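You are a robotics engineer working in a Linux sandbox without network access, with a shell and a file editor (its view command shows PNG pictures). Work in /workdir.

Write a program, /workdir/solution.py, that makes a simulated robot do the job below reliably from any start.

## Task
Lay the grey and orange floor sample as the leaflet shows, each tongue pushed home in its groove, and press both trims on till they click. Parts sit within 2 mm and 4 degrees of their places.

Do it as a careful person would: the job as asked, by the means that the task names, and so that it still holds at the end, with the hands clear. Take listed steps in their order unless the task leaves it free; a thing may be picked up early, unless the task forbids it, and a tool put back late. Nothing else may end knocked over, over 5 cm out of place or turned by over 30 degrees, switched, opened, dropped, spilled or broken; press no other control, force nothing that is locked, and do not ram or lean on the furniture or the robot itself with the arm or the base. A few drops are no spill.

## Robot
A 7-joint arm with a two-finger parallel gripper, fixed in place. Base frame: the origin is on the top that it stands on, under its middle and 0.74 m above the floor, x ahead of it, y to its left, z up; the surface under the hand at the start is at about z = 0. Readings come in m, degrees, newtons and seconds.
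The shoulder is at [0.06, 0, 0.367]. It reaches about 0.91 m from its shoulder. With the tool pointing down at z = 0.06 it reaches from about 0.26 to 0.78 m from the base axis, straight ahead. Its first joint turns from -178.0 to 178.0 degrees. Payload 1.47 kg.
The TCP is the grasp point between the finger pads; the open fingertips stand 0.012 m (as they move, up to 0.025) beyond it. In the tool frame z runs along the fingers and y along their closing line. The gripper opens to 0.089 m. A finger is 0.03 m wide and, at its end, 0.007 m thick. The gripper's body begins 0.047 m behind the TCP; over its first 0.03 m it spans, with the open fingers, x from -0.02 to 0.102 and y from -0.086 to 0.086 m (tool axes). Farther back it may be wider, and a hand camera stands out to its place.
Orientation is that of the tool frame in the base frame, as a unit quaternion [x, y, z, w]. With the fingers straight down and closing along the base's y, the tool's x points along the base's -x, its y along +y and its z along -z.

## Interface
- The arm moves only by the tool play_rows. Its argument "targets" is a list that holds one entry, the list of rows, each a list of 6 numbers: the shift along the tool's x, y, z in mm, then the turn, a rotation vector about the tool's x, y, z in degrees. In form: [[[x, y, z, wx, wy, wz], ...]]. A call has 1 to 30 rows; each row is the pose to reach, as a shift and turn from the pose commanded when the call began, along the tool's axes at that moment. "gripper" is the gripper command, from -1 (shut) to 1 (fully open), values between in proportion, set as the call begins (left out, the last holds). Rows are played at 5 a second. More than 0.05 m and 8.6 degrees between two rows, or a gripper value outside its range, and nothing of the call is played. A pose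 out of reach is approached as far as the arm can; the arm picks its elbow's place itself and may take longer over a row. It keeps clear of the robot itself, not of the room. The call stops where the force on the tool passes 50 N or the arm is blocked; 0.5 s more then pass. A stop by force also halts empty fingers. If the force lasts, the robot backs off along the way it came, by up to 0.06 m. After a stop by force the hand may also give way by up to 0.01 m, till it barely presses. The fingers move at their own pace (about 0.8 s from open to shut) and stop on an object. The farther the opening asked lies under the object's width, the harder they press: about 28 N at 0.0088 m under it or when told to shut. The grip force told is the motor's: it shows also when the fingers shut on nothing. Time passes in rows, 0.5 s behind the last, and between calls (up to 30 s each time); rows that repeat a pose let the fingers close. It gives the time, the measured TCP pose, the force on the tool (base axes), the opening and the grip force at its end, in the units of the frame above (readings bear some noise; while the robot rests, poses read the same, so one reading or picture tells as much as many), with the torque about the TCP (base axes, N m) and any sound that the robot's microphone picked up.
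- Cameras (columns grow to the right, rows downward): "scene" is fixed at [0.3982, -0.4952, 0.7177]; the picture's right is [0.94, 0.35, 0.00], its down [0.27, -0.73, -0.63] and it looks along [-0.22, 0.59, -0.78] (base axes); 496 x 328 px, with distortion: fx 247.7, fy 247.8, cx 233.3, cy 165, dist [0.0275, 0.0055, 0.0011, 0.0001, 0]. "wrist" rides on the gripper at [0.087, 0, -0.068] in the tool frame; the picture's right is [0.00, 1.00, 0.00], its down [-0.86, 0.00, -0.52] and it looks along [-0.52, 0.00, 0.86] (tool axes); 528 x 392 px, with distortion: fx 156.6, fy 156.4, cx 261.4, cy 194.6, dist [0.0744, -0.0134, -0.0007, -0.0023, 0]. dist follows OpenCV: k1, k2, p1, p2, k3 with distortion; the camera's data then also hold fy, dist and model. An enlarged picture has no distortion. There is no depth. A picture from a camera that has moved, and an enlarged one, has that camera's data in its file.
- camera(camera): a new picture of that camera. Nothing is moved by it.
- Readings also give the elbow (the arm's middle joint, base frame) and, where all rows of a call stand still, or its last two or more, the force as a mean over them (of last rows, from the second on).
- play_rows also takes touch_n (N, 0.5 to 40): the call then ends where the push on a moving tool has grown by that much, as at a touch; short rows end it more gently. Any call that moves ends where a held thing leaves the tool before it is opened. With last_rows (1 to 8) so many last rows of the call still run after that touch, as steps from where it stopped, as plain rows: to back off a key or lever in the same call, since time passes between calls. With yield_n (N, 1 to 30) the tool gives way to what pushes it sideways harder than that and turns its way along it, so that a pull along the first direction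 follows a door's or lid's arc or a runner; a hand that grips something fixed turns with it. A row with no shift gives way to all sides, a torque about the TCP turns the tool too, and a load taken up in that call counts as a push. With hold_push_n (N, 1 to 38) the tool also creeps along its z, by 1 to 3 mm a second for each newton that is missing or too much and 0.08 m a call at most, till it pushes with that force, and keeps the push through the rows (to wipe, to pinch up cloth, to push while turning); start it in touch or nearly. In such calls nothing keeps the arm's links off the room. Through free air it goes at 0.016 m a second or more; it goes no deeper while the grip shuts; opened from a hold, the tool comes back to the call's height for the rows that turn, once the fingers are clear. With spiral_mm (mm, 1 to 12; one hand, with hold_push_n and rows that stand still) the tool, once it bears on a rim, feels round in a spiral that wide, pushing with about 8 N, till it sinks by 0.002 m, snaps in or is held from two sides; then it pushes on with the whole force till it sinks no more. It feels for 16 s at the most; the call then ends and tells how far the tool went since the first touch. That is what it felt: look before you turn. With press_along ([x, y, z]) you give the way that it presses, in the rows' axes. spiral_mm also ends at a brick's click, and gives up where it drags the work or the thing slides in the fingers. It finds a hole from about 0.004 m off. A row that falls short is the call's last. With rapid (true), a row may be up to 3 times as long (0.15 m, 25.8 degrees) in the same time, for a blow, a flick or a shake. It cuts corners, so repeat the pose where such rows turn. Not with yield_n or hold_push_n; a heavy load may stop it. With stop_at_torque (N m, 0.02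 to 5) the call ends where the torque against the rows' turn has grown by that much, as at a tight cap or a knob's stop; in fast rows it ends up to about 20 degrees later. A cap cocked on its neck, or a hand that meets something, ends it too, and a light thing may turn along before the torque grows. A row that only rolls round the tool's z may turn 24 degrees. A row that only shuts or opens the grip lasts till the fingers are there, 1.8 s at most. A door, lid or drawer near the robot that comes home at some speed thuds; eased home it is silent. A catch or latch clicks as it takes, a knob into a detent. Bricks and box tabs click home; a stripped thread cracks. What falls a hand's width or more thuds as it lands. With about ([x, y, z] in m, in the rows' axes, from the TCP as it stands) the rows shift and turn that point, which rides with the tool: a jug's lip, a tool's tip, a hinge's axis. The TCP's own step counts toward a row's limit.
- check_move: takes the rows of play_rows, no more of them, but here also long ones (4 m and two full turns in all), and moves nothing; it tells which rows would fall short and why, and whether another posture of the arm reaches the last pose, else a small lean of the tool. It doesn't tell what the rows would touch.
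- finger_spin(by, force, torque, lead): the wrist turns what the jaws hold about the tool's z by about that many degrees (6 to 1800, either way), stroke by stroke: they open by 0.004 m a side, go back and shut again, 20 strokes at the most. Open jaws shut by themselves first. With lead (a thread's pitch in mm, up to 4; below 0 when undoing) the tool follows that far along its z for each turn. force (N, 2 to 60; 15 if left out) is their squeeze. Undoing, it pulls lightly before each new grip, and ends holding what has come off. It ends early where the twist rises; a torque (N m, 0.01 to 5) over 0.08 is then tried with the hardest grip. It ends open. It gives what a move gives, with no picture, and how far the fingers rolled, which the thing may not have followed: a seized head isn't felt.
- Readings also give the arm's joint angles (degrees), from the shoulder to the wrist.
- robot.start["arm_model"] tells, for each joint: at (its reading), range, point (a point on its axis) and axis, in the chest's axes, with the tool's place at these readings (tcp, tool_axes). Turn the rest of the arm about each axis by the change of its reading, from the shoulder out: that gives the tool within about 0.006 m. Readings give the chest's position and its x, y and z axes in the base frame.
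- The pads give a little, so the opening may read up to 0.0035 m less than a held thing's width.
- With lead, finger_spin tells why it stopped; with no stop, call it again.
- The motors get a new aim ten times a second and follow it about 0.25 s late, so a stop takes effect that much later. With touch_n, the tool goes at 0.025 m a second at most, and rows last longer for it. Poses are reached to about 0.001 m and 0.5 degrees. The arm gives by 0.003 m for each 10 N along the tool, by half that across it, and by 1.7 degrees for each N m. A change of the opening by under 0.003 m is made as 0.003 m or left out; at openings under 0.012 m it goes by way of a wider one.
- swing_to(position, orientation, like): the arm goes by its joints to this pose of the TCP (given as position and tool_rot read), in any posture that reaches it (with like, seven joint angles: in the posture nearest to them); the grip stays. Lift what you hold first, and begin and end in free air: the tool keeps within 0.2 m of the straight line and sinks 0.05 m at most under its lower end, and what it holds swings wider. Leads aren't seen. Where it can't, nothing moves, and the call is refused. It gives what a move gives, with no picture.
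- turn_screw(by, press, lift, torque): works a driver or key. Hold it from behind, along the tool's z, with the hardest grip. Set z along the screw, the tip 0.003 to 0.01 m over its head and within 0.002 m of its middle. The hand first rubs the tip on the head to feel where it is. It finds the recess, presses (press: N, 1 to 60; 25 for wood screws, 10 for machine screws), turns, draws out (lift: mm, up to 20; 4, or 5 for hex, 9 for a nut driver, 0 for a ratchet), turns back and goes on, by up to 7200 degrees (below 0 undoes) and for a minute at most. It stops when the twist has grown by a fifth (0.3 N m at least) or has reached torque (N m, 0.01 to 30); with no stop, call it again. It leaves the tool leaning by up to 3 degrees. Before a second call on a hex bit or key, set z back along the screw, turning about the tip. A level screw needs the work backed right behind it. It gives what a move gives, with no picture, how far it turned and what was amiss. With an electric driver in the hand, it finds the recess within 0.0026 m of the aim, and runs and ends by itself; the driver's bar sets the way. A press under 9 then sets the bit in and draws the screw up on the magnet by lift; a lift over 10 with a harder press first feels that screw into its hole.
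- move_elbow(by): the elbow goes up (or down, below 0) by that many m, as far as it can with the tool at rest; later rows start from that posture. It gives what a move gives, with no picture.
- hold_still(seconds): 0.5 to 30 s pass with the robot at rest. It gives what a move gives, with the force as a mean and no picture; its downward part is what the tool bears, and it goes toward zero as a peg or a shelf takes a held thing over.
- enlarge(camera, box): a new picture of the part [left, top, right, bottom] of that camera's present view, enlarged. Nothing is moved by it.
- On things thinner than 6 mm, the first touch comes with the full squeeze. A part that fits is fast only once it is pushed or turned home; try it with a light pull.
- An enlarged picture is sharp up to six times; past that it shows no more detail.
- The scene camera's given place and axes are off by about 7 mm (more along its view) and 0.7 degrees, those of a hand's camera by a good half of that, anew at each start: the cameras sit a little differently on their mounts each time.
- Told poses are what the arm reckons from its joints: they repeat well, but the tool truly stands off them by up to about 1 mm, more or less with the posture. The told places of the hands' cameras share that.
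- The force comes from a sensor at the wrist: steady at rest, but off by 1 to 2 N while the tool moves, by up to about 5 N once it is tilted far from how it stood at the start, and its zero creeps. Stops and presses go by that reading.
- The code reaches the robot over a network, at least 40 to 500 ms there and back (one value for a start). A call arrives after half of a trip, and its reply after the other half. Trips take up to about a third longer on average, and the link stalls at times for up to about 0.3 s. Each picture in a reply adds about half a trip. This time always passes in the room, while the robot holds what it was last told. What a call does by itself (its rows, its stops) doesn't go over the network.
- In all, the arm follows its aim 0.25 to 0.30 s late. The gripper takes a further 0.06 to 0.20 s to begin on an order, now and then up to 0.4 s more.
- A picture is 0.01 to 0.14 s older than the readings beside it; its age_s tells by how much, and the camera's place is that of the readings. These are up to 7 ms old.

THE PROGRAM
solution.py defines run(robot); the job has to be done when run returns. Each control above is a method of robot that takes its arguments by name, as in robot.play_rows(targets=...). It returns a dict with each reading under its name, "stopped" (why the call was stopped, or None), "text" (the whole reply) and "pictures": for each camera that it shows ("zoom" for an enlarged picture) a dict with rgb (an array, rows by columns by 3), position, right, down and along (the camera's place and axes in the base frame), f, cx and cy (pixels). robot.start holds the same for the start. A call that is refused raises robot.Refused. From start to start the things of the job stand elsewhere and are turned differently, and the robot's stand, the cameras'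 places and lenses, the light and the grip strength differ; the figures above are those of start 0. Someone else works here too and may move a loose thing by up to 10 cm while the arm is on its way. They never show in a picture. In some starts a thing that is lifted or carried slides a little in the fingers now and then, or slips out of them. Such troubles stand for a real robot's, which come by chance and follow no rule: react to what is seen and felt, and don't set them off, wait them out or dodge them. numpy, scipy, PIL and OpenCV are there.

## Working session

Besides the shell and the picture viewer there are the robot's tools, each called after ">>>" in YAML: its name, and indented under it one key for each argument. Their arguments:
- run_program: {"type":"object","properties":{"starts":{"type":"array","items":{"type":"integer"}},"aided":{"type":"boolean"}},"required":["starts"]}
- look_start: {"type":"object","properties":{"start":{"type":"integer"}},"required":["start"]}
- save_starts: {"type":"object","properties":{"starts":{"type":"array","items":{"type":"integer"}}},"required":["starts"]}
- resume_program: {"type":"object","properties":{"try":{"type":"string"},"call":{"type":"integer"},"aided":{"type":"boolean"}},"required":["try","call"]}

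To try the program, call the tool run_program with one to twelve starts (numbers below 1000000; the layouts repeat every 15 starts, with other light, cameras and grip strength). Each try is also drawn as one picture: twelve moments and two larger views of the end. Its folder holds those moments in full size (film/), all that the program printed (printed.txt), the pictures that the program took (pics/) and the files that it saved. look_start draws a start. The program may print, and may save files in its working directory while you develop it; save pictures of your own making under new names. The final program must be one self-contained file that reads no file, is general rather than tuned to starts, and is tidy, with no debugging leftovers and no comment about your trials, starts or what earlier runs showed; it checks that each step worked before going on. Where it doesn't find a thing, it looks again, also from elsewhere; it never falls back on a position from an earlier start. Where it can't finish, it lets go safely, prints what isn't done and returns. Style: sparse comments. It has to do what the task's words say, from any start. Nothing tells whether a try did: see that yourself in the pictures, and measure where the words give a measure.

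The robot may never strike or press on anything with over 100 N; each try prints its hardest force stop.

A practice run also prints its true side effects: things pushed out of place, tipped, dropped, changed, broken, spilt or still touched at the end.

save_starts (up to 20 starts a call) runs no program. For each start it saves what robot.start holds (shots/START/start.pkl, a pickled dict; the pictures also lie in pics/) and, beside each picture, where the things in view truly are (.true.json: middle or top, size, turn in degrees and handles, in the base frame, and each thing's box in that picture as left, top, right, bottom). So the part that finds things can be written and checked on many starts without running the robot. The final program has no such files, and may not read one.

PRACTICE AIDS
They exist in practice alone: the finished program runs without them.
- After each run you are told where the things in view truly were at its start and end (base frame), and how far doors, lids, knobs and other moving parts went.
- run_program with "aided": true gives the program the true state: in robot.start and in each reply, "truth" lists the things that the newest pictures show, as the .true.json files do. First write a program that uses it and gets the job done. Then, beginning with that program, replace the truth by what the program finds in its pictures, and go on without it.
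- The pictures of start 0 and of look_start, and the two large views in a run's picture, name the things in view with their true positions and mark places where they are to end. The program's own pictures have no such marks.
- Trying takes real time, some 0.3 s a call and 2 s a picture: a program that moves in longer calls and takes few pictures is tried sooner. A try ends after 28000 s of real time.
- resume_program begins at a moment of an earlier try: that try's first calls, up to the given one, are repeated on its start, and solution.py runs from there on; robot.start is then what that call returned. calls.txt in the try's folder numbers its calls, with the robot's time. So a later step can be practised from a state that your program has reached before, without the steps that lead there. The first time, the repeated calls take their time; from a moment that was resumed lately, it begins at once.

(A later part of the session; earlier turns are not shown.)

>>> run_program:
  starts: [241,251,256,271,233,234,235,237,238,239,240,242]

```text
start 241: the program ran to its end; ended at 1254 s after 1050 calls; force stops 0; side effects: none; picture: runs/060_start241/film.png
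truly, at the start (base frame, m): sample board middle [0.276, 0.337, 0.017], turned -80.0 degrees; orange floor block middle [0.189, 0.102, 0.011], turned -90.0 degrees; orange floor block middle [0.185, 0.002, 0.011], turned 0.0 degrees; grey floor block middle [0.189, 0.682, 0.011], turned -90.0 degrees; grey floor block middle [0.189, 0.582, 0.011], turned -90.0 degrees; orange floor block middle [0.282, 0.098, 0.011], turned 180.0 degrees; orange floor block middle [0.35, 0.004, 0.011], turned -149.0 degrees; grey floor block middle [0.286, 0.708, 0.011], turned -32.0 degrees; grey floor block middle [0.282, 0.582, 0.011], turned -90.0 degrees; orange floor block middle [0.375, 0.098, 0.011], turned 180.0 degrees; long edge trim middle [0.35, 0.63, 0.011], turned -90.0 degrees; short edge trim middle [0.402, 0.63, 0.011], turned 0.0 degrees
truly, at the end (base frame, m): sample board middle [0.276, 0.337, 0.017], turned -80.0 degrees; orange floor block middle [0.334, 0.419, 0.027], turned -80.0 degrees; orange floor block middle [0.343, 0.366, 0.027], turned -80.0 degrees; grey floor block middle [0.281, 0.41, 0.027], turned -80.0 degrees; grey floor block middle [0.236, 0.348, 0.027], turned -80.0 degrees; orange floor block middle [0.29, 0.357, 0.027], turned -81.0 degrees; orange floor block middle [0.299, 0.303, 0.027], turned -80.0 degrees; grey floor block middle [0.352, 0.312, 0.027], turned -80.0 degrees; grey floor block middle [0.227, 0.401, 0.027], turned -80.0 degrees; orange floor block middle [0.246, 0.294, 0.027], turned -80.0 degrees; long edge trim middle [0.196, 0.339, 0.027], turned -80.0 degrees; short edge trim middle [0.315, 0.264, 0.027], turned -80.0 degrees; floor sample leaflet middle [0.555, 0.356, 0.133], turned -91.0 degrees; block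 tray middle [0.28, 0.05, 0.006], turned -90.0 degrees; trim tray middle [0.28, 0.63, 0.006], turned -90.0 degrees
truly, parts that move: polisher lid turns from 0 (shut) to 102 (open) degrees: -0 at the start, -0 to -0 on the way, -0 at the end
laying the orange block: the part is no longer where it was
The floor sample is laid and both trims have clicked on.

start 251: the program ran to its end; ended at 1431 s after 1015 calls; force stops 0; side effects: none; picture: runs/060_start251/film.png
truly, at the start (base frame, m): sample board middle [0.383, -0.349, 0.017], turned -173.0 degrees; orange floor block middle [0.152, -0.239, 0.011], turned 180.0 degrees; orange floor block middle [0.061, -0.426, 0.011], turned -132.0 degrees; grey floor block middle [0.732, -0.239, 0.011], turned 180.0 degrees; grey floor block middle [0.632, -0.239, 0.011], turned 180.0 degrees; orange floor block middle [0.148, -0.332, 0.011], turned 90.0 degrees; orange floor block middle [0.052, -0.332, 0.011], turned 180.0 degrees; grey floor block middle [0.732, -0.328, 0.011], turned -90.0 degrees; grey floor block middle [0.632, -0.332, 0.011], turned 180.0 degrees; orange floor block middle [0.148, -0.425, 0.011], turned 90.0 degrees; long edge trim middle [0.68, -0.4, 0.011], turned 180.0 degrees; short edge trim middle [0.68, -0.452, 0.011], turned -90.0 degrees; block tray middle [0.1, -0.33, 0.006], turned 180.0 degrees; floor sample leaflet middle [0.356, -0.6, 0.133], turned 179.0 degrees
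truly, at the end (base frame, m): sample board middle [0.383, -0.349, 0.017], turned -173.0 degrees; orange floor block middle [0.462, -0.411, 0.027], turned -173.0 degrees; orange floor block middle [0.348, -0.37, 0.027], turned -173.0 degrees; grey floor block middle [0.456, -0.357, 0.027], turned -173.0 degrees; grey floor block middle [0.396, -0.31, 0.027], turned -173.0 degrees; orange floor block middle [0.402, -0.364, 0.027], turned -173.0 degrees; orange floor block middle [0.408, -0.417, 0.027], turned -173.0 degrees; grey floor block middle [0.354, -0.424, 0.027], turned -173.0 degrees; grey floor block middle [0.449, -0.304, 0.027], turned -173.0 degrees; orange floor block middle [0.342, -0.316, 0.027], turned -173.0 degrees; long edge trim middle [0.389, -0.269, 0.027], turned -173.0 degrees; short edge trim middle [0.308, -0.385, 0.027], turned -173.0 degrees; floor sample leaflet middle [0.356, -0.6, 0.133], turned 179.0 degrees; block tray middle [0.1, -0.33, 0.006], turned 180.0 degrees; trim tray middle [0.68, -0.33, 0.006], turned 180.0 degrees
laying the orange block: stopped in row 6: the held thing left the tool; the commanded pose is now the measured one
laying the orange block: stopped in row 8: the held thing left the tool; the commanded pose is now the measured one
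The floor sample is laid and both trims have clicked on.

start 256: the program ran to its end; ended at 1232 s after 1005 calls; force stops 0; side effects: none; picture: runs/060_start256/film.png
truly, at the start (base frame, m): sample board middle [0.276, 0.337, 0.017], turned -80.0 degrees; orange floor block middle [0.189, 0.102, 0.011], turned -90.0 degrees; orange floor block middle [0.185, 0.002, 0.011], turned 0.0 degrees; grey floor block middle [0.189, 0.682, 0.011], turned -90.0 degrees; grey floor block middle [0.189, 0.582, 0.011], turned -90.0 degrees; orange floor block middle [0.282, 0.098, 0.011], turned 180.0 degrees; orange floor block middle [0.35, 0.004, 0.011], turned -149.0 degrees; grey floor block middle [0.286, 0.708, 0.011], turned -32.0 degrees; grey floor block middle [0.282, 0.582, 0.011], turned -90.0 degrees; orange floor block middle [0.375, 0.098, 0.011], turned 180.0 degrees; long edge trim middle [0.35, 0.63, 0.011], turned -90.0 degrees; short edge trim middle [0.402, 0.63, 0.011], turned 0.0 degrees; floor sample leaflet middle [0.555, 0.356, 0.133], turned -91.0 degrees; block tray middle [0.28, 0.05, 0.006], turned -90.0 degrees
truly, at the end (base frame, m): sample board middle [0.276, 0.337, 0.017], turned -80.0 degrees; orange floor block middle [0.343, 0.366, 0.027], turned -80.0 degrees; orange floor block middle [0.334, 0.419, 0.027], turned -80.0 degrees; grey floor block middle [0.281, 0.41, 0.027], turned -80.0 degrees; grey floor block middle [0.236, 0.348, 0.027], turned -80.0 degrees; orange floor block middle [0.29, 0.357, 0.027], turned -80.0 degrees; orange floor block middle [0.299, 0.303, 0.027], turned -80.0 degrees; grey floor block middle [0.352, 0.312, 0.027], turned -80.0 degrees; grey floor block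 middle [0.227, 0.401, 0.027], turned -80.0 degrees; orange floor block middle [0.245, 0.294, 0.027], turned -80.0 degrees; long edge trim middle [0.196, 0.339, 0.027], turned -80.0 degrees; short edge trim middle [0.315, 0.264, 0.027], turned -81.0 degrees; floor sample leaflet middle [0.555, 0.356, 0.133], turned -91.0 degrees; block tray middle [0.28, 0.05, 0.006], turned -90.0 degrees; trim tray middle [0.28, 0.63, 0.006], turned -90.0 degrees
truly, parts that move: polisher switch turns from -24 (shut) to 24 (open) degrees: -24 at the start, -24 to -24 on the way, -24 at the end; polisher lid turns from 0 (shut) to 102 (open) degrees: -0 at the start, -0 to -0 on the way, -0 at the end
The floor sample is laid and both trims have clicked on.

start 271: the program ran to its end; ended at 1286 s after 976 calls; force stops 0; side effects: none; picture: runs/060_start271/film.png
truly, at the start (base frame, m): sample board middle [0.276, 0.337, 0.017], turned -80.0 degrees; orange floor block middle [0.189, 0.102, 0.011], turned -90.0 degrees; orange floor block middle [0.185, 0.002, 0.011], turned 0.0 degrees; grey floor block middle [0.189, 0.682, 0.011], turned -90.0 degrees; grey floor block middle [0.189, 0.582, 0.011], turned -90.0 degrees; orange floor block middle [0.282, 0.098, 0.011], turned 180.0 degrees; orange floor block middle [0.35, 0.004, 0.011], turned -149.0 degrees; grey floor block middle [0.286, 0.708, 0.011], turned -32.0 degrees; grey floor block middle [0.282, 0.582, 0.011], turned -90.0 degrees; orange floor block middle [0.375, 0.098, 0.011], turned 180.0 degrees; long edge trim middle [0.35, 0.63, 0.011], turned -90.0 degrees; short edge trim middle [0.402, 0.63, 0.011], turned 0.0 degrees; floor sample leaflet middle [0.555, 0.356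, 0.133], turned -91.0 degrees; block tray middle [0.28, 0.05, 0.006], turned -90.0 degrees; polisher switch middle [0.89, 0.249, 0.21], turned to -24.0 degrees (shut -24.0, open 24.0)
truly, at the end (base frame, m): sample board middle [0.276, 0.337, 0.017], turned -80.0 degrees; orange floor block middle [0.343, 0.366, 0.027], turned -80.0 degrees; orange floor block middle [0.334, 0.419, 0.027], turned -80.0 degrees; grey floor block middle [0.281, 0.41, 0.027], turned -80.0 degrees; grey floor block middle [0.236, 0.348, 0.027], turned -81.0 degrees; orange floor block middle [0.29, 0.357, 0.027], turned -81.0 degrees; orange floor block middle [0.299, 0.304, 0.027], turned -81.0 degrees; grey floor block middle [0.352, 0.312, 0.027], turned -80.0 degrees; grey floor block middle [0.227, 0.401, 0.027], turned -81.0 degrees; orange floor block middle [0.245, 0.295, 0.027], turned -81.0 degrees; long edge trim middle [0.196, 0.339, 0.027], turned -80.0 degrees; short edge trim middle [0.315, 0.264, 0.027], turned -81.0 degrees; floor sample leaflet middle [0.555, 0.356, 0.133], turned -91.0 degrees; block tray middle [0.28, 0.05, 0.006], turned -90.0 degrees; trim tray middle [0.28, 0.63, 0.006], turned -90.0 degrees
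truly, parts that move: polisher switch turns from -24 (shut) to 24 (open) degrees: -24 at the start, -24 to -24 on the way, -24 at the end
The floor sample is laid and both trims have clicked on.

start 233: the program ran to its end; ended at 1069 s after 977 calls; force stops 0; side effects: none; picture: runs/060_start233/film.png
truly, at the start (base frame, m): sample board middle [0.339, -0.245, 0.017], turned 168.0 degrees; orange floor block middle [0.102, -0.189, 0.011], turned 180.0 degrees; orange floor block middle [0.002, -0.185, 0.011], turned -90.0 degrees; grey floor block middle [0.689, -0.18, 0.011], turned 178.0 degrees; grey floor block middle [0.589, -0.177, 0.011], turned 178.0 degrees; orange floor block middle [0.098, -0.282, 0.011], turned 90.0 degrees; orange floor block middle [0.01, -0.349, 0.011], turned 167.0 degrees; grey floor block middle [0.662, -0.261, 0.011], turned -169.0 degrees; grey floor block middle [0.586, -0.27, 0.011], turned 178.0 degrees; orange floor block middle [0.098, -0.375, 0.011], turned 90.0 degrees; long edge trim middle [0.632, -0.34, 0.011], turned 178.0 degrees; short edge trim middle [0.63, -0.392, 0.011], turned -92.0 degrees; block tray middle [0.05, -0.28, 0.006], turned 180.0 degrees; floor sample leaflet middle [0.34, -0.55, 0.133], turned 180.0 degrees; teal t-shirt middle [-0.089, -0.569, 0.035], its own corners (two of the hem, then the upper outer ends) [[-0.149, -0.593, 0.001], [-0.098, -0.546, 0.001], [0.017, -0.58, 0.001], [-0.065, -0.608, 0.001]], the middle of its top edge [-0.073, -0.59, 0.077], 17% lying open
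truly, at the end (base frame, m): sample board middle [0.339, -0.245, 0.017], turned 168.0 degrees; orange floor block middle [0.394, -0.33, 0.027], turned 168.0 degrees; orange floor block middle [0.341, -0.318, 0.027], turned 168.0 degrees; grey floor block middle [0.405, -0.277, 0.027], turned 168.0 degrees; grey floor block middle [0.364, -0.213, 0.027], turned 168.0 degrees; orange floor block middle [0.352, -0.265, 0.027], turned 168.0 degrees; orange floor block middle [0.299, -0.254, 0.027], turned 168.0 degrees; grey floor block middle [0.288, -0.307, 0.027], turned 168.0 degrees; grey floor block middle [0.417, -0.224, 0.027], turned 168.0 degrees; orange floor block middle [0.311, -0.201, 0.027], turned 168.0 degrees; long edge trim middle [0.371, -0.171, 0.027], turned 168.0 degrees; short edge trim middle [0.257, -0.255, 0.027], turned 168.0 degrees; floor sample leaflet middle [0.34, -0.55, 0.133], turned 180.0 degrees; block tray middle [0.05, -0.28, 0.006], turned 180.0 degrees; trim tray middle [0.634, -0.27, 0.006], turned 178.0 degrees
The floor sample is laid and both trims have clicked on.

start 234: the program ran to its end; ended at 1155 s after 898 calls; force stops 0; side effects: none; picture: runs/060_start234/film.png
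truly, at the start (base frame, m): sample board middle [0.391, -0.338, 0.017], turned -82.0 degrees; orange floor block middle [0.152, -0.239, 0.011], turned 180.0 degrees; orange floor block middle [0.052, -0.235, 0.011], turned -90.0 degrees; grey floor block middle [0.732, -0.239, 0.011], turned 180.0 degrees; grey floor block middle [0.632, -0.239, 0.011], turned 180.0 degrees; orange floor block middle [0.148, -0.332, 0.011], turned 90.0 degrees; orange floor block middle [0.016, -0.343, 0.011], turned -20.0 degrees; grey floor block middle [0.773, -0.318, 0.011], turned 0.0 degrees; grey floor block middle [0.632, -0.332, 0.011], turned 180.0 degrees; orange floor block middle [0.148, -0.425, 0.011], turned 90.0 degrees; long edge trim middle [0.68, -0.4, 0.011], turned 180.0 degrees; short edge trim middle [0.68, -0.452, 0.011], turned -90.0 degrees; block tray middle [0.1, -0.33, 0.006], turned 180.0 degrees
truly, at the end (base frame, m): sample board middle [0.391, -0.339, 0.017], turned -82.0 degrees; orange floor block middle [0.459, -0.312, 0.027], turned -82.0 degrees; orange floor block middle [0.452, -0.258, 0.027], turned -82.0 degrees; grey floor block middle [0.398, -0.266, 0.027], turned -82.0 degrees; grey floor block middle [0.352, -0.327, 0.027], turned -82.0 degrees; orange floor block middle [0.406, -0.319, 0.027], turned -82.0 degrees; orange floor block middle [0.413, -0.373, 0.027], turned -82.0 degrees; grey floor block middle [0.467, -0.366, 0.027], turned -82.0 degrees; grey floor block middle [0.345, -0.273, 0.027], turned -82.0 degrees; orange floor block middle [0.36, -0.38, 0.027], turned -82.0 degrees; long edge trim middle [0.311, -0.334, 0.027], turned 98.0 degrees; short edge trim middle [0.429, -0.413, 0.027], turned -82.0 degrees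; floor sample leaflet middle [0.39, -0.6, 0.133], turned 180.0 degrees; block tray middle [0.1, -0.33, 0.006], turned 180.0 degrees; trim tray middle [0.68, -0.33, 0.006], turned 180.0 degrees
The floor sample is laid and both trims have clicked on.

start 235: the program ran to its end; ended at 1270 s after 1147 calls; force stops 0; side effects: none; picture: runs/060_start235/film.png
truly, at the start (base frame, m): sample board middle [0.308, -0.178, 0.017], turned -53.0 degrees; orange floor block middle [0.064, -0.274, 0.011], turned -135.0 degrees; orange floor block middle [-0.009, -0.342, 0.011], turned -45.0 degrees; grey floor block middle [0.474, 0.137, 0.011], turned -135.0 degrees; grey floor block middle [0.403, 0.066, 0.011], turned -135.0 degrees; orange floor block middle [0.127, -0.342, 0.011], turned 135.0 degrees; orange floor block middle [0.057, -0.454, 0.011], turned -177.0 degrees; grey floor block middle [0.537, 0.073, 0.011], turned -45.0 degrees; grey floor block middle [0.469, 0.0, 0.011], turned -135.0 degrees; orange floor block middle [0.193, -0.408, 0.011], turned 135.0 degrees; long edge trim middle [0.552, -0.014, 0.011], turned -135.0 degrees; short edge trim middle [0.588, -0.051, 0.011], turned -45.0 degrees; floor sample leaflet middle [0.492, -0.359, 0.133], turned -135.0 degrees; block tray middle [0.092, -0.375, 0.006], turned -135.0 degrees; teal t-shirt middle [0.198, -0.677, 0.035], its own corners (two of the hem, then the upper outer ends) [[0.173, -0.737, 0.001], [0.176, -0.668, 0.001], [0.281, -0.61, 0.001], [0.243, -0.687, 0.001]], the middle of its top edge [0.225, -0.681, 0.077], 17% lying open
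truly, at the end (base frame, m): sample board middle [0.308, -0.178, 0.017], turned -53.0 degrees; orange floor block middle [0.321, -0.078, 0.027], turned -52.0 degrees; orange floor block middle [0.312, -0.154, 0.027], turned -52.0 degrees; grey floor block middle [0.269, -0.187, 0.027], turned -53.0 degrees; grey floor block middle [0.387, -0.164, 0.027], turned -53.0 degrees; orange floor block middle [0.354, -0.121, 0.027], turned -52.0 degrees; orange floor block middle [0.301, -0.23, 0.027], turned -53.0 degrees; grey floor block middle [0.236, -0.144, 0.027], turned -53.0 degrees; grey floor block middle [0.279, -0.111, 0.027], turned -52.0 degrees; orange floor block middle [0.345, -0.197, 0.027], turned -53.0 degrees; long edge trim middle [0.237, -0.214, 0.027], turned 127.0 degrees; short edge trim middle [0.378, -0.224, 0.027], turned -53.0 degrees; floor sample leaflet middle [0.492, -0.359, 0.133], turned -135.0 degrees; block tray middle [0.092, -0.375, 0.006], turned -135.0 degrees; trim tray middle [0.502, 0.036, 0.006], turned -135.0 degrees
laying the orange block: stopped in row 20: the held thing left the tool; the commanded pose is now the measured one
laying the orange block: the part is no longer where it was
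The floor sample is laid and both trims have clicked on.

start 237: the program ran to its end; ended at 1186 s after 996 calls; force stops 0; side effects: none; picture: runs/060_start237/film.png
truly, at the start (base frame, m): sample board middle [0.324, 0.279, 0.017], turned -94.0 degrees; orange floor block middle [0.239, 0.052, 0.011], turned -90.0 degrees; orange floor block middle [0.282, -0.065, 0.011], turned 5.0 degrees; grey floor block middle [0.239, 0.632, 0.011], turned -90.0 degrees; grey floor block middle [0.239, 0.532, 0.011], turned -90.0 degrees; orange floor block middle [0.332, 0.048, 0.011], turned 180.0 degrees; orange floor block middle [0.371, -0.042, 0.011], turned -25.0 degrees; grey floor block middle [0.328, 0.632, 0.011], turned 0.0 degrees; grey floor block middle [0.332, 0.532, 0.011], turned -90.0 degrees; orange floor block middle [0.425, 0.048, 0.011], turned 180.0 degrees; long edge trim middle [0.4, 0.58, 0.011], turned -90.0 degrees; short edge trim middle [0.452, 0.58, 0.011], turned 0.0 degrees; trim tray middle [0.33, 0.58, 0.006], turned -90.0 degrees
truly, at the end (base frame, m): sample board middle [0.325, 0.28, 0.017], turned -94.0 degrees; orange floor block middle [0.4, 0.346, 0.027], turned -94.0 degrees; orange floor block middle [0.396, 0.292, 0.027], turned -94.0 degrees; grey floor block middle [0.346, 0.349, 0.027], turned -94.0 degrees; grey floor block middle [0.288, 0.299, 0.027], turned -94.0 degrees; orange floor block middle [0.343, 0.295, 0.027], turned -94.0 degrees; orange floor block middle [0.339, 0.241, 0.027], turned -94.0 degrees; grey floor block middle [0.393, 0.238, 0.027], turned -94.0 degrees; grey floor block middle [0.292, 0.353, 0.027], turned -94.0 degrees; orange floor block middle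 [0.285, 0.245, 0.027], turned -94.0 degrees; long edge trim middle [0.247, 0.3, 0.027], turned -94.0 degrees; short edge trim middle [0.346, 0.199, 0.027], turned -94.0 degrees; floor sample leaflet middle [0.6, 0.29, 0.133], turned -90.0 degrees; block tray middle [0.33, 0.0, 0.006], turned -90.0 degrees; trim tray middle [0.33, 0.58, 0.006], turned -90.0 degrees
The floor sample is laid and both trims have clicked on.

start 238: the program ran to its end; ended at 1336 s after 912 calls; force stops 0; side effects: none; picture: runs/060_start238/film.png
truly, at the start (base frame, m): sample board middle [0.379, -0.294, 0.017], turned 178.0 degrees; orange floor block middle [0.152, -0.189, 0.011], turned 180.0 degrees; orange floor block middle [0.052, -0.185, 0.011], turned -90.0 degrees; grey floor block middle [0.732, -0.189, 0.011], turned 180.0 degrees; grey floor block middle [0.632, -0.189, 0.011], turned 180.0 degrees; orange floor block middle [0.148, -0.282, 0.011], turned 90.0 degrees; orange floor block middle [0.055, -0.37, 0.011], turned -109.0 degrees; grey floor block middle [0.732, -0.278, 0.011], turned -90.0 degrees; grey floor block middle [0.632, -0.282, 0.011], turned 180.0 degrees; orange floor block middle [0.148, -0.375, 0.011], turned 90.0 degrees; long edge trim middle [0.68, -0.35, 0.011], turned -180.0 degrees; short edge trim middle [0.68, -0.402, 0.011], turned -90.0 degrees; floor sample leaflet middle [0.39, -0.55, 0.133], turned -180.0 degrees; block tray middle [0.1, -0.28, 0.006], turned 180.0 degrees
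truly, at the end (base frame, m): sample board middle [0.379, -0.295, 0.017], turned 178.0 degrees; orange floor block middle [0.393, -0.366, 0.027], turned 178.0 degrees; orange floor block middle [0.447, -0.368, 0.027], turned 178.0 degrees; grey floor block middle [0.45, -0.314, 0.027], turned 178.0 degrees; grey floor block middle [0.398, -0.258, 0.027], turned 178.0 degrees; orange floor block middle [0.396, -0.312, 0.027], turned 178.0 degrees; orange floor block middle [0.342, -0.31, 0.027], turned 178.0 degrees; grey floor block middle [0.339, -0.364, 0.027], turned 178.0 degrees; grey floor block middle [0.452, -0.26, 0.027], turned 178.0 degrees; orange floor block middle [0.344, -0.256, 0.027], turned 178.0 degrees; long edge trim middle [0.398, -0.216, 0.027], turned 178.0 degrees; short edge trim middle [0.3, -0.318, 0.027], turned 178.0 degrees; floor sample leaflet middle [0.39, -0.55, 0.133], turned -180.0 degrees; block tray middle [0.1, -0.28, 0.006], turned 180.0 degrees; trim tray middle [0.68, -0.28, 0.006], turned 180.0 degrees
The floor sample is laid and both trims have clicked on.

start 239: the program ran to its end; ended at 1481 s after 974 calls; force stops 0; side effects: none; picture: runs/060_start239/film.png
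truly, at the start (base frame, m): sample board middle [0.327, -0.251, 0.017], turned 88.0 degrees; orange floor block middle [0.102, -0.239, 0.011], turned 180.0 degrees; orange floor block middle [0.002, -0.235, 0.011], turned -90.0 degrees; grey floor block middle [0.687, -0.226, 0.011], turned 179.0 degrees; grey floor block middle [0.587, -0.225, 0.011], turned 179.0 degrees; orange floor block middle [0.098, -0.332, 0.011], turned 90.0 degrees; orange floor block middle [0.01, -0.445, 0.011], turned 60.0 degrees; grey floor block middle [0.7, -0.304, 0.011], turned 12.0 degrees; grey floor block middle [0.585, -0.318, 0.011], turned 179.0 degrees; orange floor block middle [0.098, -0.425, 0.011], turned 90.0 degrees; long edge trim middle [0.633, -0.387, 0.011], turned 179.0 degrees; short edge trim middle [0.632, -0.439, 0.011], turned -91.0 degrees; trim tray middle [0.634, -0.317, 0.006], turned 179.0 degrees
truly, at the end (base frame, m): sample board middle [0.327, -0.251, 0.017], turned 88.0 degrees; orange floor block middle [0.254, -0.32, 0.027], turned 88.0 degrees; orange floor block middle [0.256, -0.266, 0.027], turned 88.0 degrees; grey floor block middle [0.308, -0.321, 0.027], turned 88.0 degrees; grey floor block middle [0.364, -0.269, 0.027], turned 88.0 degrees; orange floor block middle [0.31, -0.267, 0.027], turned 88.0 degrees; orange floor block middle [0.365, -0.215, 0.027], turned 88.0 degrees; grey floor block middle [0.257, -0.212, 0.027], turned 88.0 degrees; grey floor block middle [0.362, -0.323, 0.027], turned 88.0 degrees; orange floor block middle [0.311, -0.213, 0.027], turned 88.0 degrees; long edge trim middle [0.405, -0.269, 0.027], turned 88.0 degrees; short edge trim middle [0.303, -0.171, 0.027], turned -92.0 degrees; block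 tray middle [0.05, -0.33, 0.006], turned 180.0 degrees; trim tray middle [0.634, -0.317, 0.006], turned 179.0 degrees; floor sample leaflet middle [0.34, -0.6, 0.133], turned 180.0 degrees
The floor sample is laid and both trims have clicked on.

start 240: the program ran to its end; ended at 1660 s after 1116 calls; force stops 0; side effects: none; picture: runs/060_start240/film.png
truly, at the start (base frame, m): sample board middle [0.398, 0.088, 0.017], turned 48.0 degrees; orange floor block middle [0.241, -0.097, 0.011], turned -135.0 degrees; orange floor block middle [0.168, -0.165, 0.011], turned -45.0 degrees; grey floor block middle [0.651, 0.313, 0.011], turned -135.0 degrees; grey floor block middle [0.58, 0.243, 0.011], turned -135.0 degrees; orange floor block middle [0.304, -0.165, 0.011], turned 135.0 degrees; orange floor block middle [0.299, -0.33, 0.011], turned 23.0 degrees; grey floor block middle [0.714, 0.25, 0.011], turned -45.0 degrees; grey floor block middle [0.646, 0.177, 0.011], turned -135.0 degrees; orange floor block middle [0.37, -0.231, 0.011], turned 135.0 degrees; long edge trim middle [0.728, 0.163, 0.011], turned -135.0 degrees; short edge trim middle [0.765, 0.126, 0.011], turned -45.0 degrees; trim tray middle [0.679, 0.212, 0.006], turned -135.0 degrees
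truly, at the end (base frame, m): sample board middle [0.398, 0.088, 0.017], turned 48.0 degrees; orange floor block middle [0.334, 0.123, 0.027], turned 48.0 degrees; orange floor block middle [0.298, 0.083, 0.027], turned 48.0 degrees; grey floor block middle [0.338, 0.047, 0.027], turned 48.0 degrees; grey floor block middle [0.414, 0.051, 0.027], turned 48.0 degrees; orange floor block middle [0.374, 0.087, 0.027], turned 48.0 degrees; orange floor block middle [0.45, 0.091, 0.027], turned 48.0 degrees; grey floor block middle [0.37, 0.163, 0.027], turned 48.0 degrees; grey floor block middle [0.378, 0.011, 0.027], turned 48.0 degrees; orange floor block middle [0.41, 0.127, 0.027], turned 48.0 degrees; long edge trim middle [0.447, 0.025, 0.027], turned -132.0 degrees; short edge trim middle [0.43, 0.165, 0.027], turned -132.0 degrees; block tray middle [0.269, -0.198, 0.006], turned -135.0 degrees; trim tray middle [0.679, 0.212, 0.006], turned -135.0 degrees; floor sample leaflet middle [0.669, -0.183, 0.133], turned -135.0 degrees
The floor sample is laid and both trims have clicked on.

start 242: the program ran to its end; ended at 1055 s after 963 calls; force stops 0; side effects: none; picture: runs/060_start242/film.png
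truly, at the start (base frame, m): sample board middle [0.508, 0.01, 0.017], turned -133.0 degrees; orange floor block middle [0.276, -0.061, 0.011], turned -135.0 degrees; orange floor block middle [0.242, -0.188, 0.011], turned 94.0 degrees; grey floor block middle [0.686, 0.349, 0.011], turned -135.0 degrees; grey floor block middle [0.615, 0.278, 0.011], turned -135.0 degrees; orange floor block middle [0.339, -0.13, 0.011], turned 135.0 degrees; orange floor block middle [0.294, -0.264, 0.011], turned -28.0 degrees; grey floor block middle [0.774, 0.307, 0.011], turned -67.0 degrees; grey floor block middle [0.681, 0.212, 0.011], turned -135.0 degrees; orange floor block middle [0.405, -0.195, 0.011], turned 135.0 degrees; long edge trim middle [0.764, 0.198, 0.011], turned -135.0 degrees; short edge trim middle [0.8, 0.162, 0.011], turned -45.0 degrees; block tray middle [0.304, -0.163, 0.006], turned -135.0 degrees; floor sample leaflet middle [0.688, -0.156, 0.133], turned -135.0 degrees; teal t-shirt middle [0.41, -0.465, 0.035], its own corners (two of the hem, then the upper outer ends) [[0.385, -0.525, 0.001], [0.388, -0.455, 0.001], [0.493, -0.398, 0.001], [0.455, -0.475, 0.001]], the middle of its top edge [0.437, -0.469, 0.077], 17% lying open
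truly, at the end (base frame, m): sample board middle [0.508, 0.01, 0.017], turned -133.0 degrees; orange floor block middle [0.609, 0.014, 0.027], turned -133.0 degrees; orange floor block middle [0.572, -0.026, 0.027], turned -133.0 degrees; grey floor block middle [0.569, 0.051, 0.027], turned -133.0 degrees; grey floor block middle [0.493, 0.048, 0.027], turned -133.0 degrees; orange floor block middle [0.532, 0.011, 0.027], turned -133.0 degrees; orange floor block middle [0.495, -0.028, 0.027], turned -133.0 degrees; grey floor block middle [0.535, -0.065, 0.027], turned -133.0 degrees; grey floor block middle [0.53, 0.088, 0.027], turned -133.0 degrees; orange floor block middle [0.456, 0.009, 0.027], turned -133.0 degrees; long edge trim middle [0.461, 0.075, 0.027], turned -133.0 degrees; short edge trim middle [0.474, -0.065, 0.027], turned -133.0 degrees; floor sample leaflet middle [0.688, -0.156, 0.133], turned -135.0 degrees; block tray middle [0.304, -0.163, 0.006], turned -135.0 degrees; trim tray middle [0.714, 0.248, 0.006], turned -135.0 degrees
The floor sample is laid and both trims have clicked on.
```

```bash
cd /workdir && cp solution.py best_sol_060.py && rm -rf src_060 && cp -r src src_060 && cat meas.py && head -3 end052.txt && ls runs/060_start241 | head -20
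```

```text
import sys, numpy as np
from sol import steps
K={'O':'orange','G':'grey','L':'long','S':'short'}
OFF=np.array([-1.5,1.5])*float(sys.argv[2]); allr=[]
for line in open(sys.argv[1]):
    if not line.strip(): continue
    name,b,*ps=[p.split() for p in line.split(';')]
    bx,by,ba=map(float,b); parts=[(K[p[0]],*map(float,p[1:])) for p in ps]
    best=None
    for a in np.arange(ba-.5,ba+.51,.1):
        c,s=np.cos(np.radians(a)),np.sin(np.radians(a)); R=np.array([[c,-s],[s,c]]); res=[];turns=[];used=set()
        for kind,P in steps():
            block=kind in('orange','grey')
            w=np.array([bx,by])+R@(1000*P[:2,3]+OFF*block)
            i=min((i for i,p in enumerate(parts) if p[0]==kind),key=lambda i:np.hypot(*(w-parts[i][1:3])))
            used.add(i); res.append(R.T@(parts[i][1:3]-w))
            per=360 if block else 180
            turns.append(abs((parts[i][3]-a+per/2)%per-per/2))
        e=np.linalg.norm(res,axis=1)
        r=((e**2).sum(),e.max(),max(turns),len(used),res)
        best=r if best is None or r[0]<best[0] else best
    allr.append(best[4])
    print(name[0],'worst offset %.1f mm, worst turn %.1f deg, parts %d'%best[1:4])
print('mean residual per part (board axes, mm)'); print(np.round(np.mean(allr,axis=0),1).T)
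222;325 280 -94;O 400 346 -94;O 396 292 -94;G 346 349 -94;G 289 299 -94;O 343 295 -94;O 339 241 -94;G 393 238 -94;G 292 353 -94;O 285 245 -94;L 247 300 -94;S 346 199 -94
223;379 -295 178;O 393 -366 178;O 447 -368 178;G 339 -364 178;G 450 -314 178;O 396 -312 178;O 341 -310 178;G 398 -258 178;G 452 -260 178;O 343 -256 178;L 397 -216 178;S 299 -318 178
224;327 -251 88;O 254 -320 88;O 256 -266 88;G 308 -321 88;G 364 -269 88;O 310 -267 88;O 365 -215 88;G 257 -212 88;G 362 -323 88;O 311 -213 88;L 406 -268 88;S 303 -171 -92
calls.txt
film
film.png
pics
printed.txt
solution.py
```

```bash
cd /workdir && cat > end060.txt <<'EOF'
241;276 337 -80;O 334 419 -80;O 343 366 -80;G 281 410 -80;G 236 348 -80;O 290 357 -81;O 299 303 -80;G 352 312 -80;G 227 401 -80;O 246 294 -80;L 196 339 -80;S 315 264 -80
251;383 -349 -173;O 462 -411 -173;O 348 -370 -173;G 456 -357 -173;G 396 -310 -173;O 402 -364 -173;O 408 -417 -173;G 354 -424 -173;G 449 -304 -173;O 342 -316 -173;L 389 -269 -173;S 308 -385 -173
256;276 337 -80;O 343 366 -80;O 334 419 -80;G 281 410 -80;G 236 348 -80;O 290 357 -80;O 299 303 -80;G 352 312 -80;G 227 401 -80;O 245 294 -80;L 196 339 -80;S 315 264 -81
271;276 337 -80;O 343 366 -80;O 334 419 -80;G 281 410 -80;G 236 348 -81;O 290 357 -81;O 299 304 -81;G 352 312 -80;G 227 401 -81;O 245 295 -81;L 196 339 -80;S 315 264 -81
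233;339 -245 168;O 394 -330 168;O 341 -318 168;G 405 -277 168;G 364 -213 168;O 352 -265 168;O 299 -254 168;G 288 -307 168;G 417 -224 168;O 311 -201 168;L 371 -171 168;S 257 -255 168
234;391 -339 -82;O 459 -312 -82;O 452 -258 -82;G 398 -266 -82;G 352 -327 -82;O 406 -319 -82;O 413 -373 -82;G 467 -366 -82;G 345 -273 -82;O 360 -380 -82;L 311 -334 98;S 429 -413 -82
235;308 -178 -53;O 321 -78 -52;O 312 -154 -52;G 269 -187 -53;G 387 -164 -53;O 354 -121 -52;O 301 -230 -53;G 236 -144 -53;G 279 -111 -52;O 345 -197 -53;L 237 -214 127;S 378 -224 -53
237;325 280 -94;O 400 346 -94;O 396 292 -94;G 346 349 -94;G 288 299 -94;O 343 295 -94;O 339 241 -94;G 393 238 -94;G 292 353 -94;O 285 245 -94;L 247 300 -94;S 346 199 -94
238;379 -295 178;O 393 -366 178;O 447 -368 178;G 450 -314 178;G 398 -258 178;O 396 -312 178;O 342 -310 178;G 339 -364 178;G 452 -260 178;O 344 -256 178;L 398 -216 178;S 300 -318 178
239;327 -251 88;O 254 -320 88;O 256 -266 88;G 308 -321 88;G 364 -269 88;O 310 -267 88;O 365 -215 88;G 257 -212 88;G 362 -323 88;O 311 -213 88;L 405 -269 88;S 303 -171 -92
240;398 88 48;O 334 123 48;O 298 83 48;G 338 47 48;G 414 51 48;O 374 87 48;O 450 91 48;G 370 163 48;G 378 11 48;O 410 127 48;L 447 25 -132;S 430 165 -132
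242;508 10 -133;O 609 14 -133;O 572 -26 -133;G 569 51 -133;G 493 48 -133;O 532 11 -133;O 495 -28 -133;G 535 -65 -133;G 530 88 -133;O 456 9 -133;L 461 75 -133;S 474 -65 -133
EOF
python meas.py end060.txt 1; for d in runs/060_*; do echo $d $(grep -ci "blocked" $d/calls.txt) $(grep -ci "short" $d/calls.txt); done; head -5 runs/060_start241/calls.txt | cut -c1-250
```

```text
241 worst offset 1.1 mm, worst turn 0.6 deg, parts 11
251 worst offset 1.1 mm, worst turn 0.3 deg, parts 11
256 worst offset 1.1 mm, worst turn 0.5 deg, parts 11
271 worst offset 1.4 mm, worst turn 0.5 deg, parts 11
233 worst offset 1.6 mm, worst turn 0.2 deg, parts 11
234 worst offset 1.7 mm, worst turn 0.1 deg, parts 11
235 worst offset 1.3 mm, worst turn 0.5 deg, parts 11
237 worst offset 1.2 mm, worst turn 0.2 deg, parts 11
238 worst offset 1.4 mm, worst turn 0.3 deg, parts 11
239 worst offset 1.0 mm, worst turn 0.2 deg, parts 11
240 worst offset 1.0 mm, worst turn 0.1 deg, parts 11
242 worst offset 1.5 mm, worst turn 0.1 deg, parts 11
mean residual per part (board axes, mm)
[[-0.8 -0.7 -0.4 -0.6 -0.6 -0.4 -0.7 -0.7 -0.6  0.1 -0.2]
 [ 0.4  0.3  0.5  0.4  0.5  0.5  0.3  0.2  0.3 -0.2 -0.2]]
runs/060_start233 0 0
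runs/060_start234 0 0
runs/060_start235 0 0
runs/060_start237 0 0
runs/060_start238 0 0
runs/060_start239 0 0
runs/060_start240 0 0
runs/060_start241 0 0
runs/060_start242 0 0
runs/060_start251 0 0
runs/060_start256 0 0
runs/060_start271 0 0
1 1.0 s play_rows
2 1.2 s enlarge
3 4.7 s enlarge
4 7.9 s check_move
5 9.4 s play_rows
```

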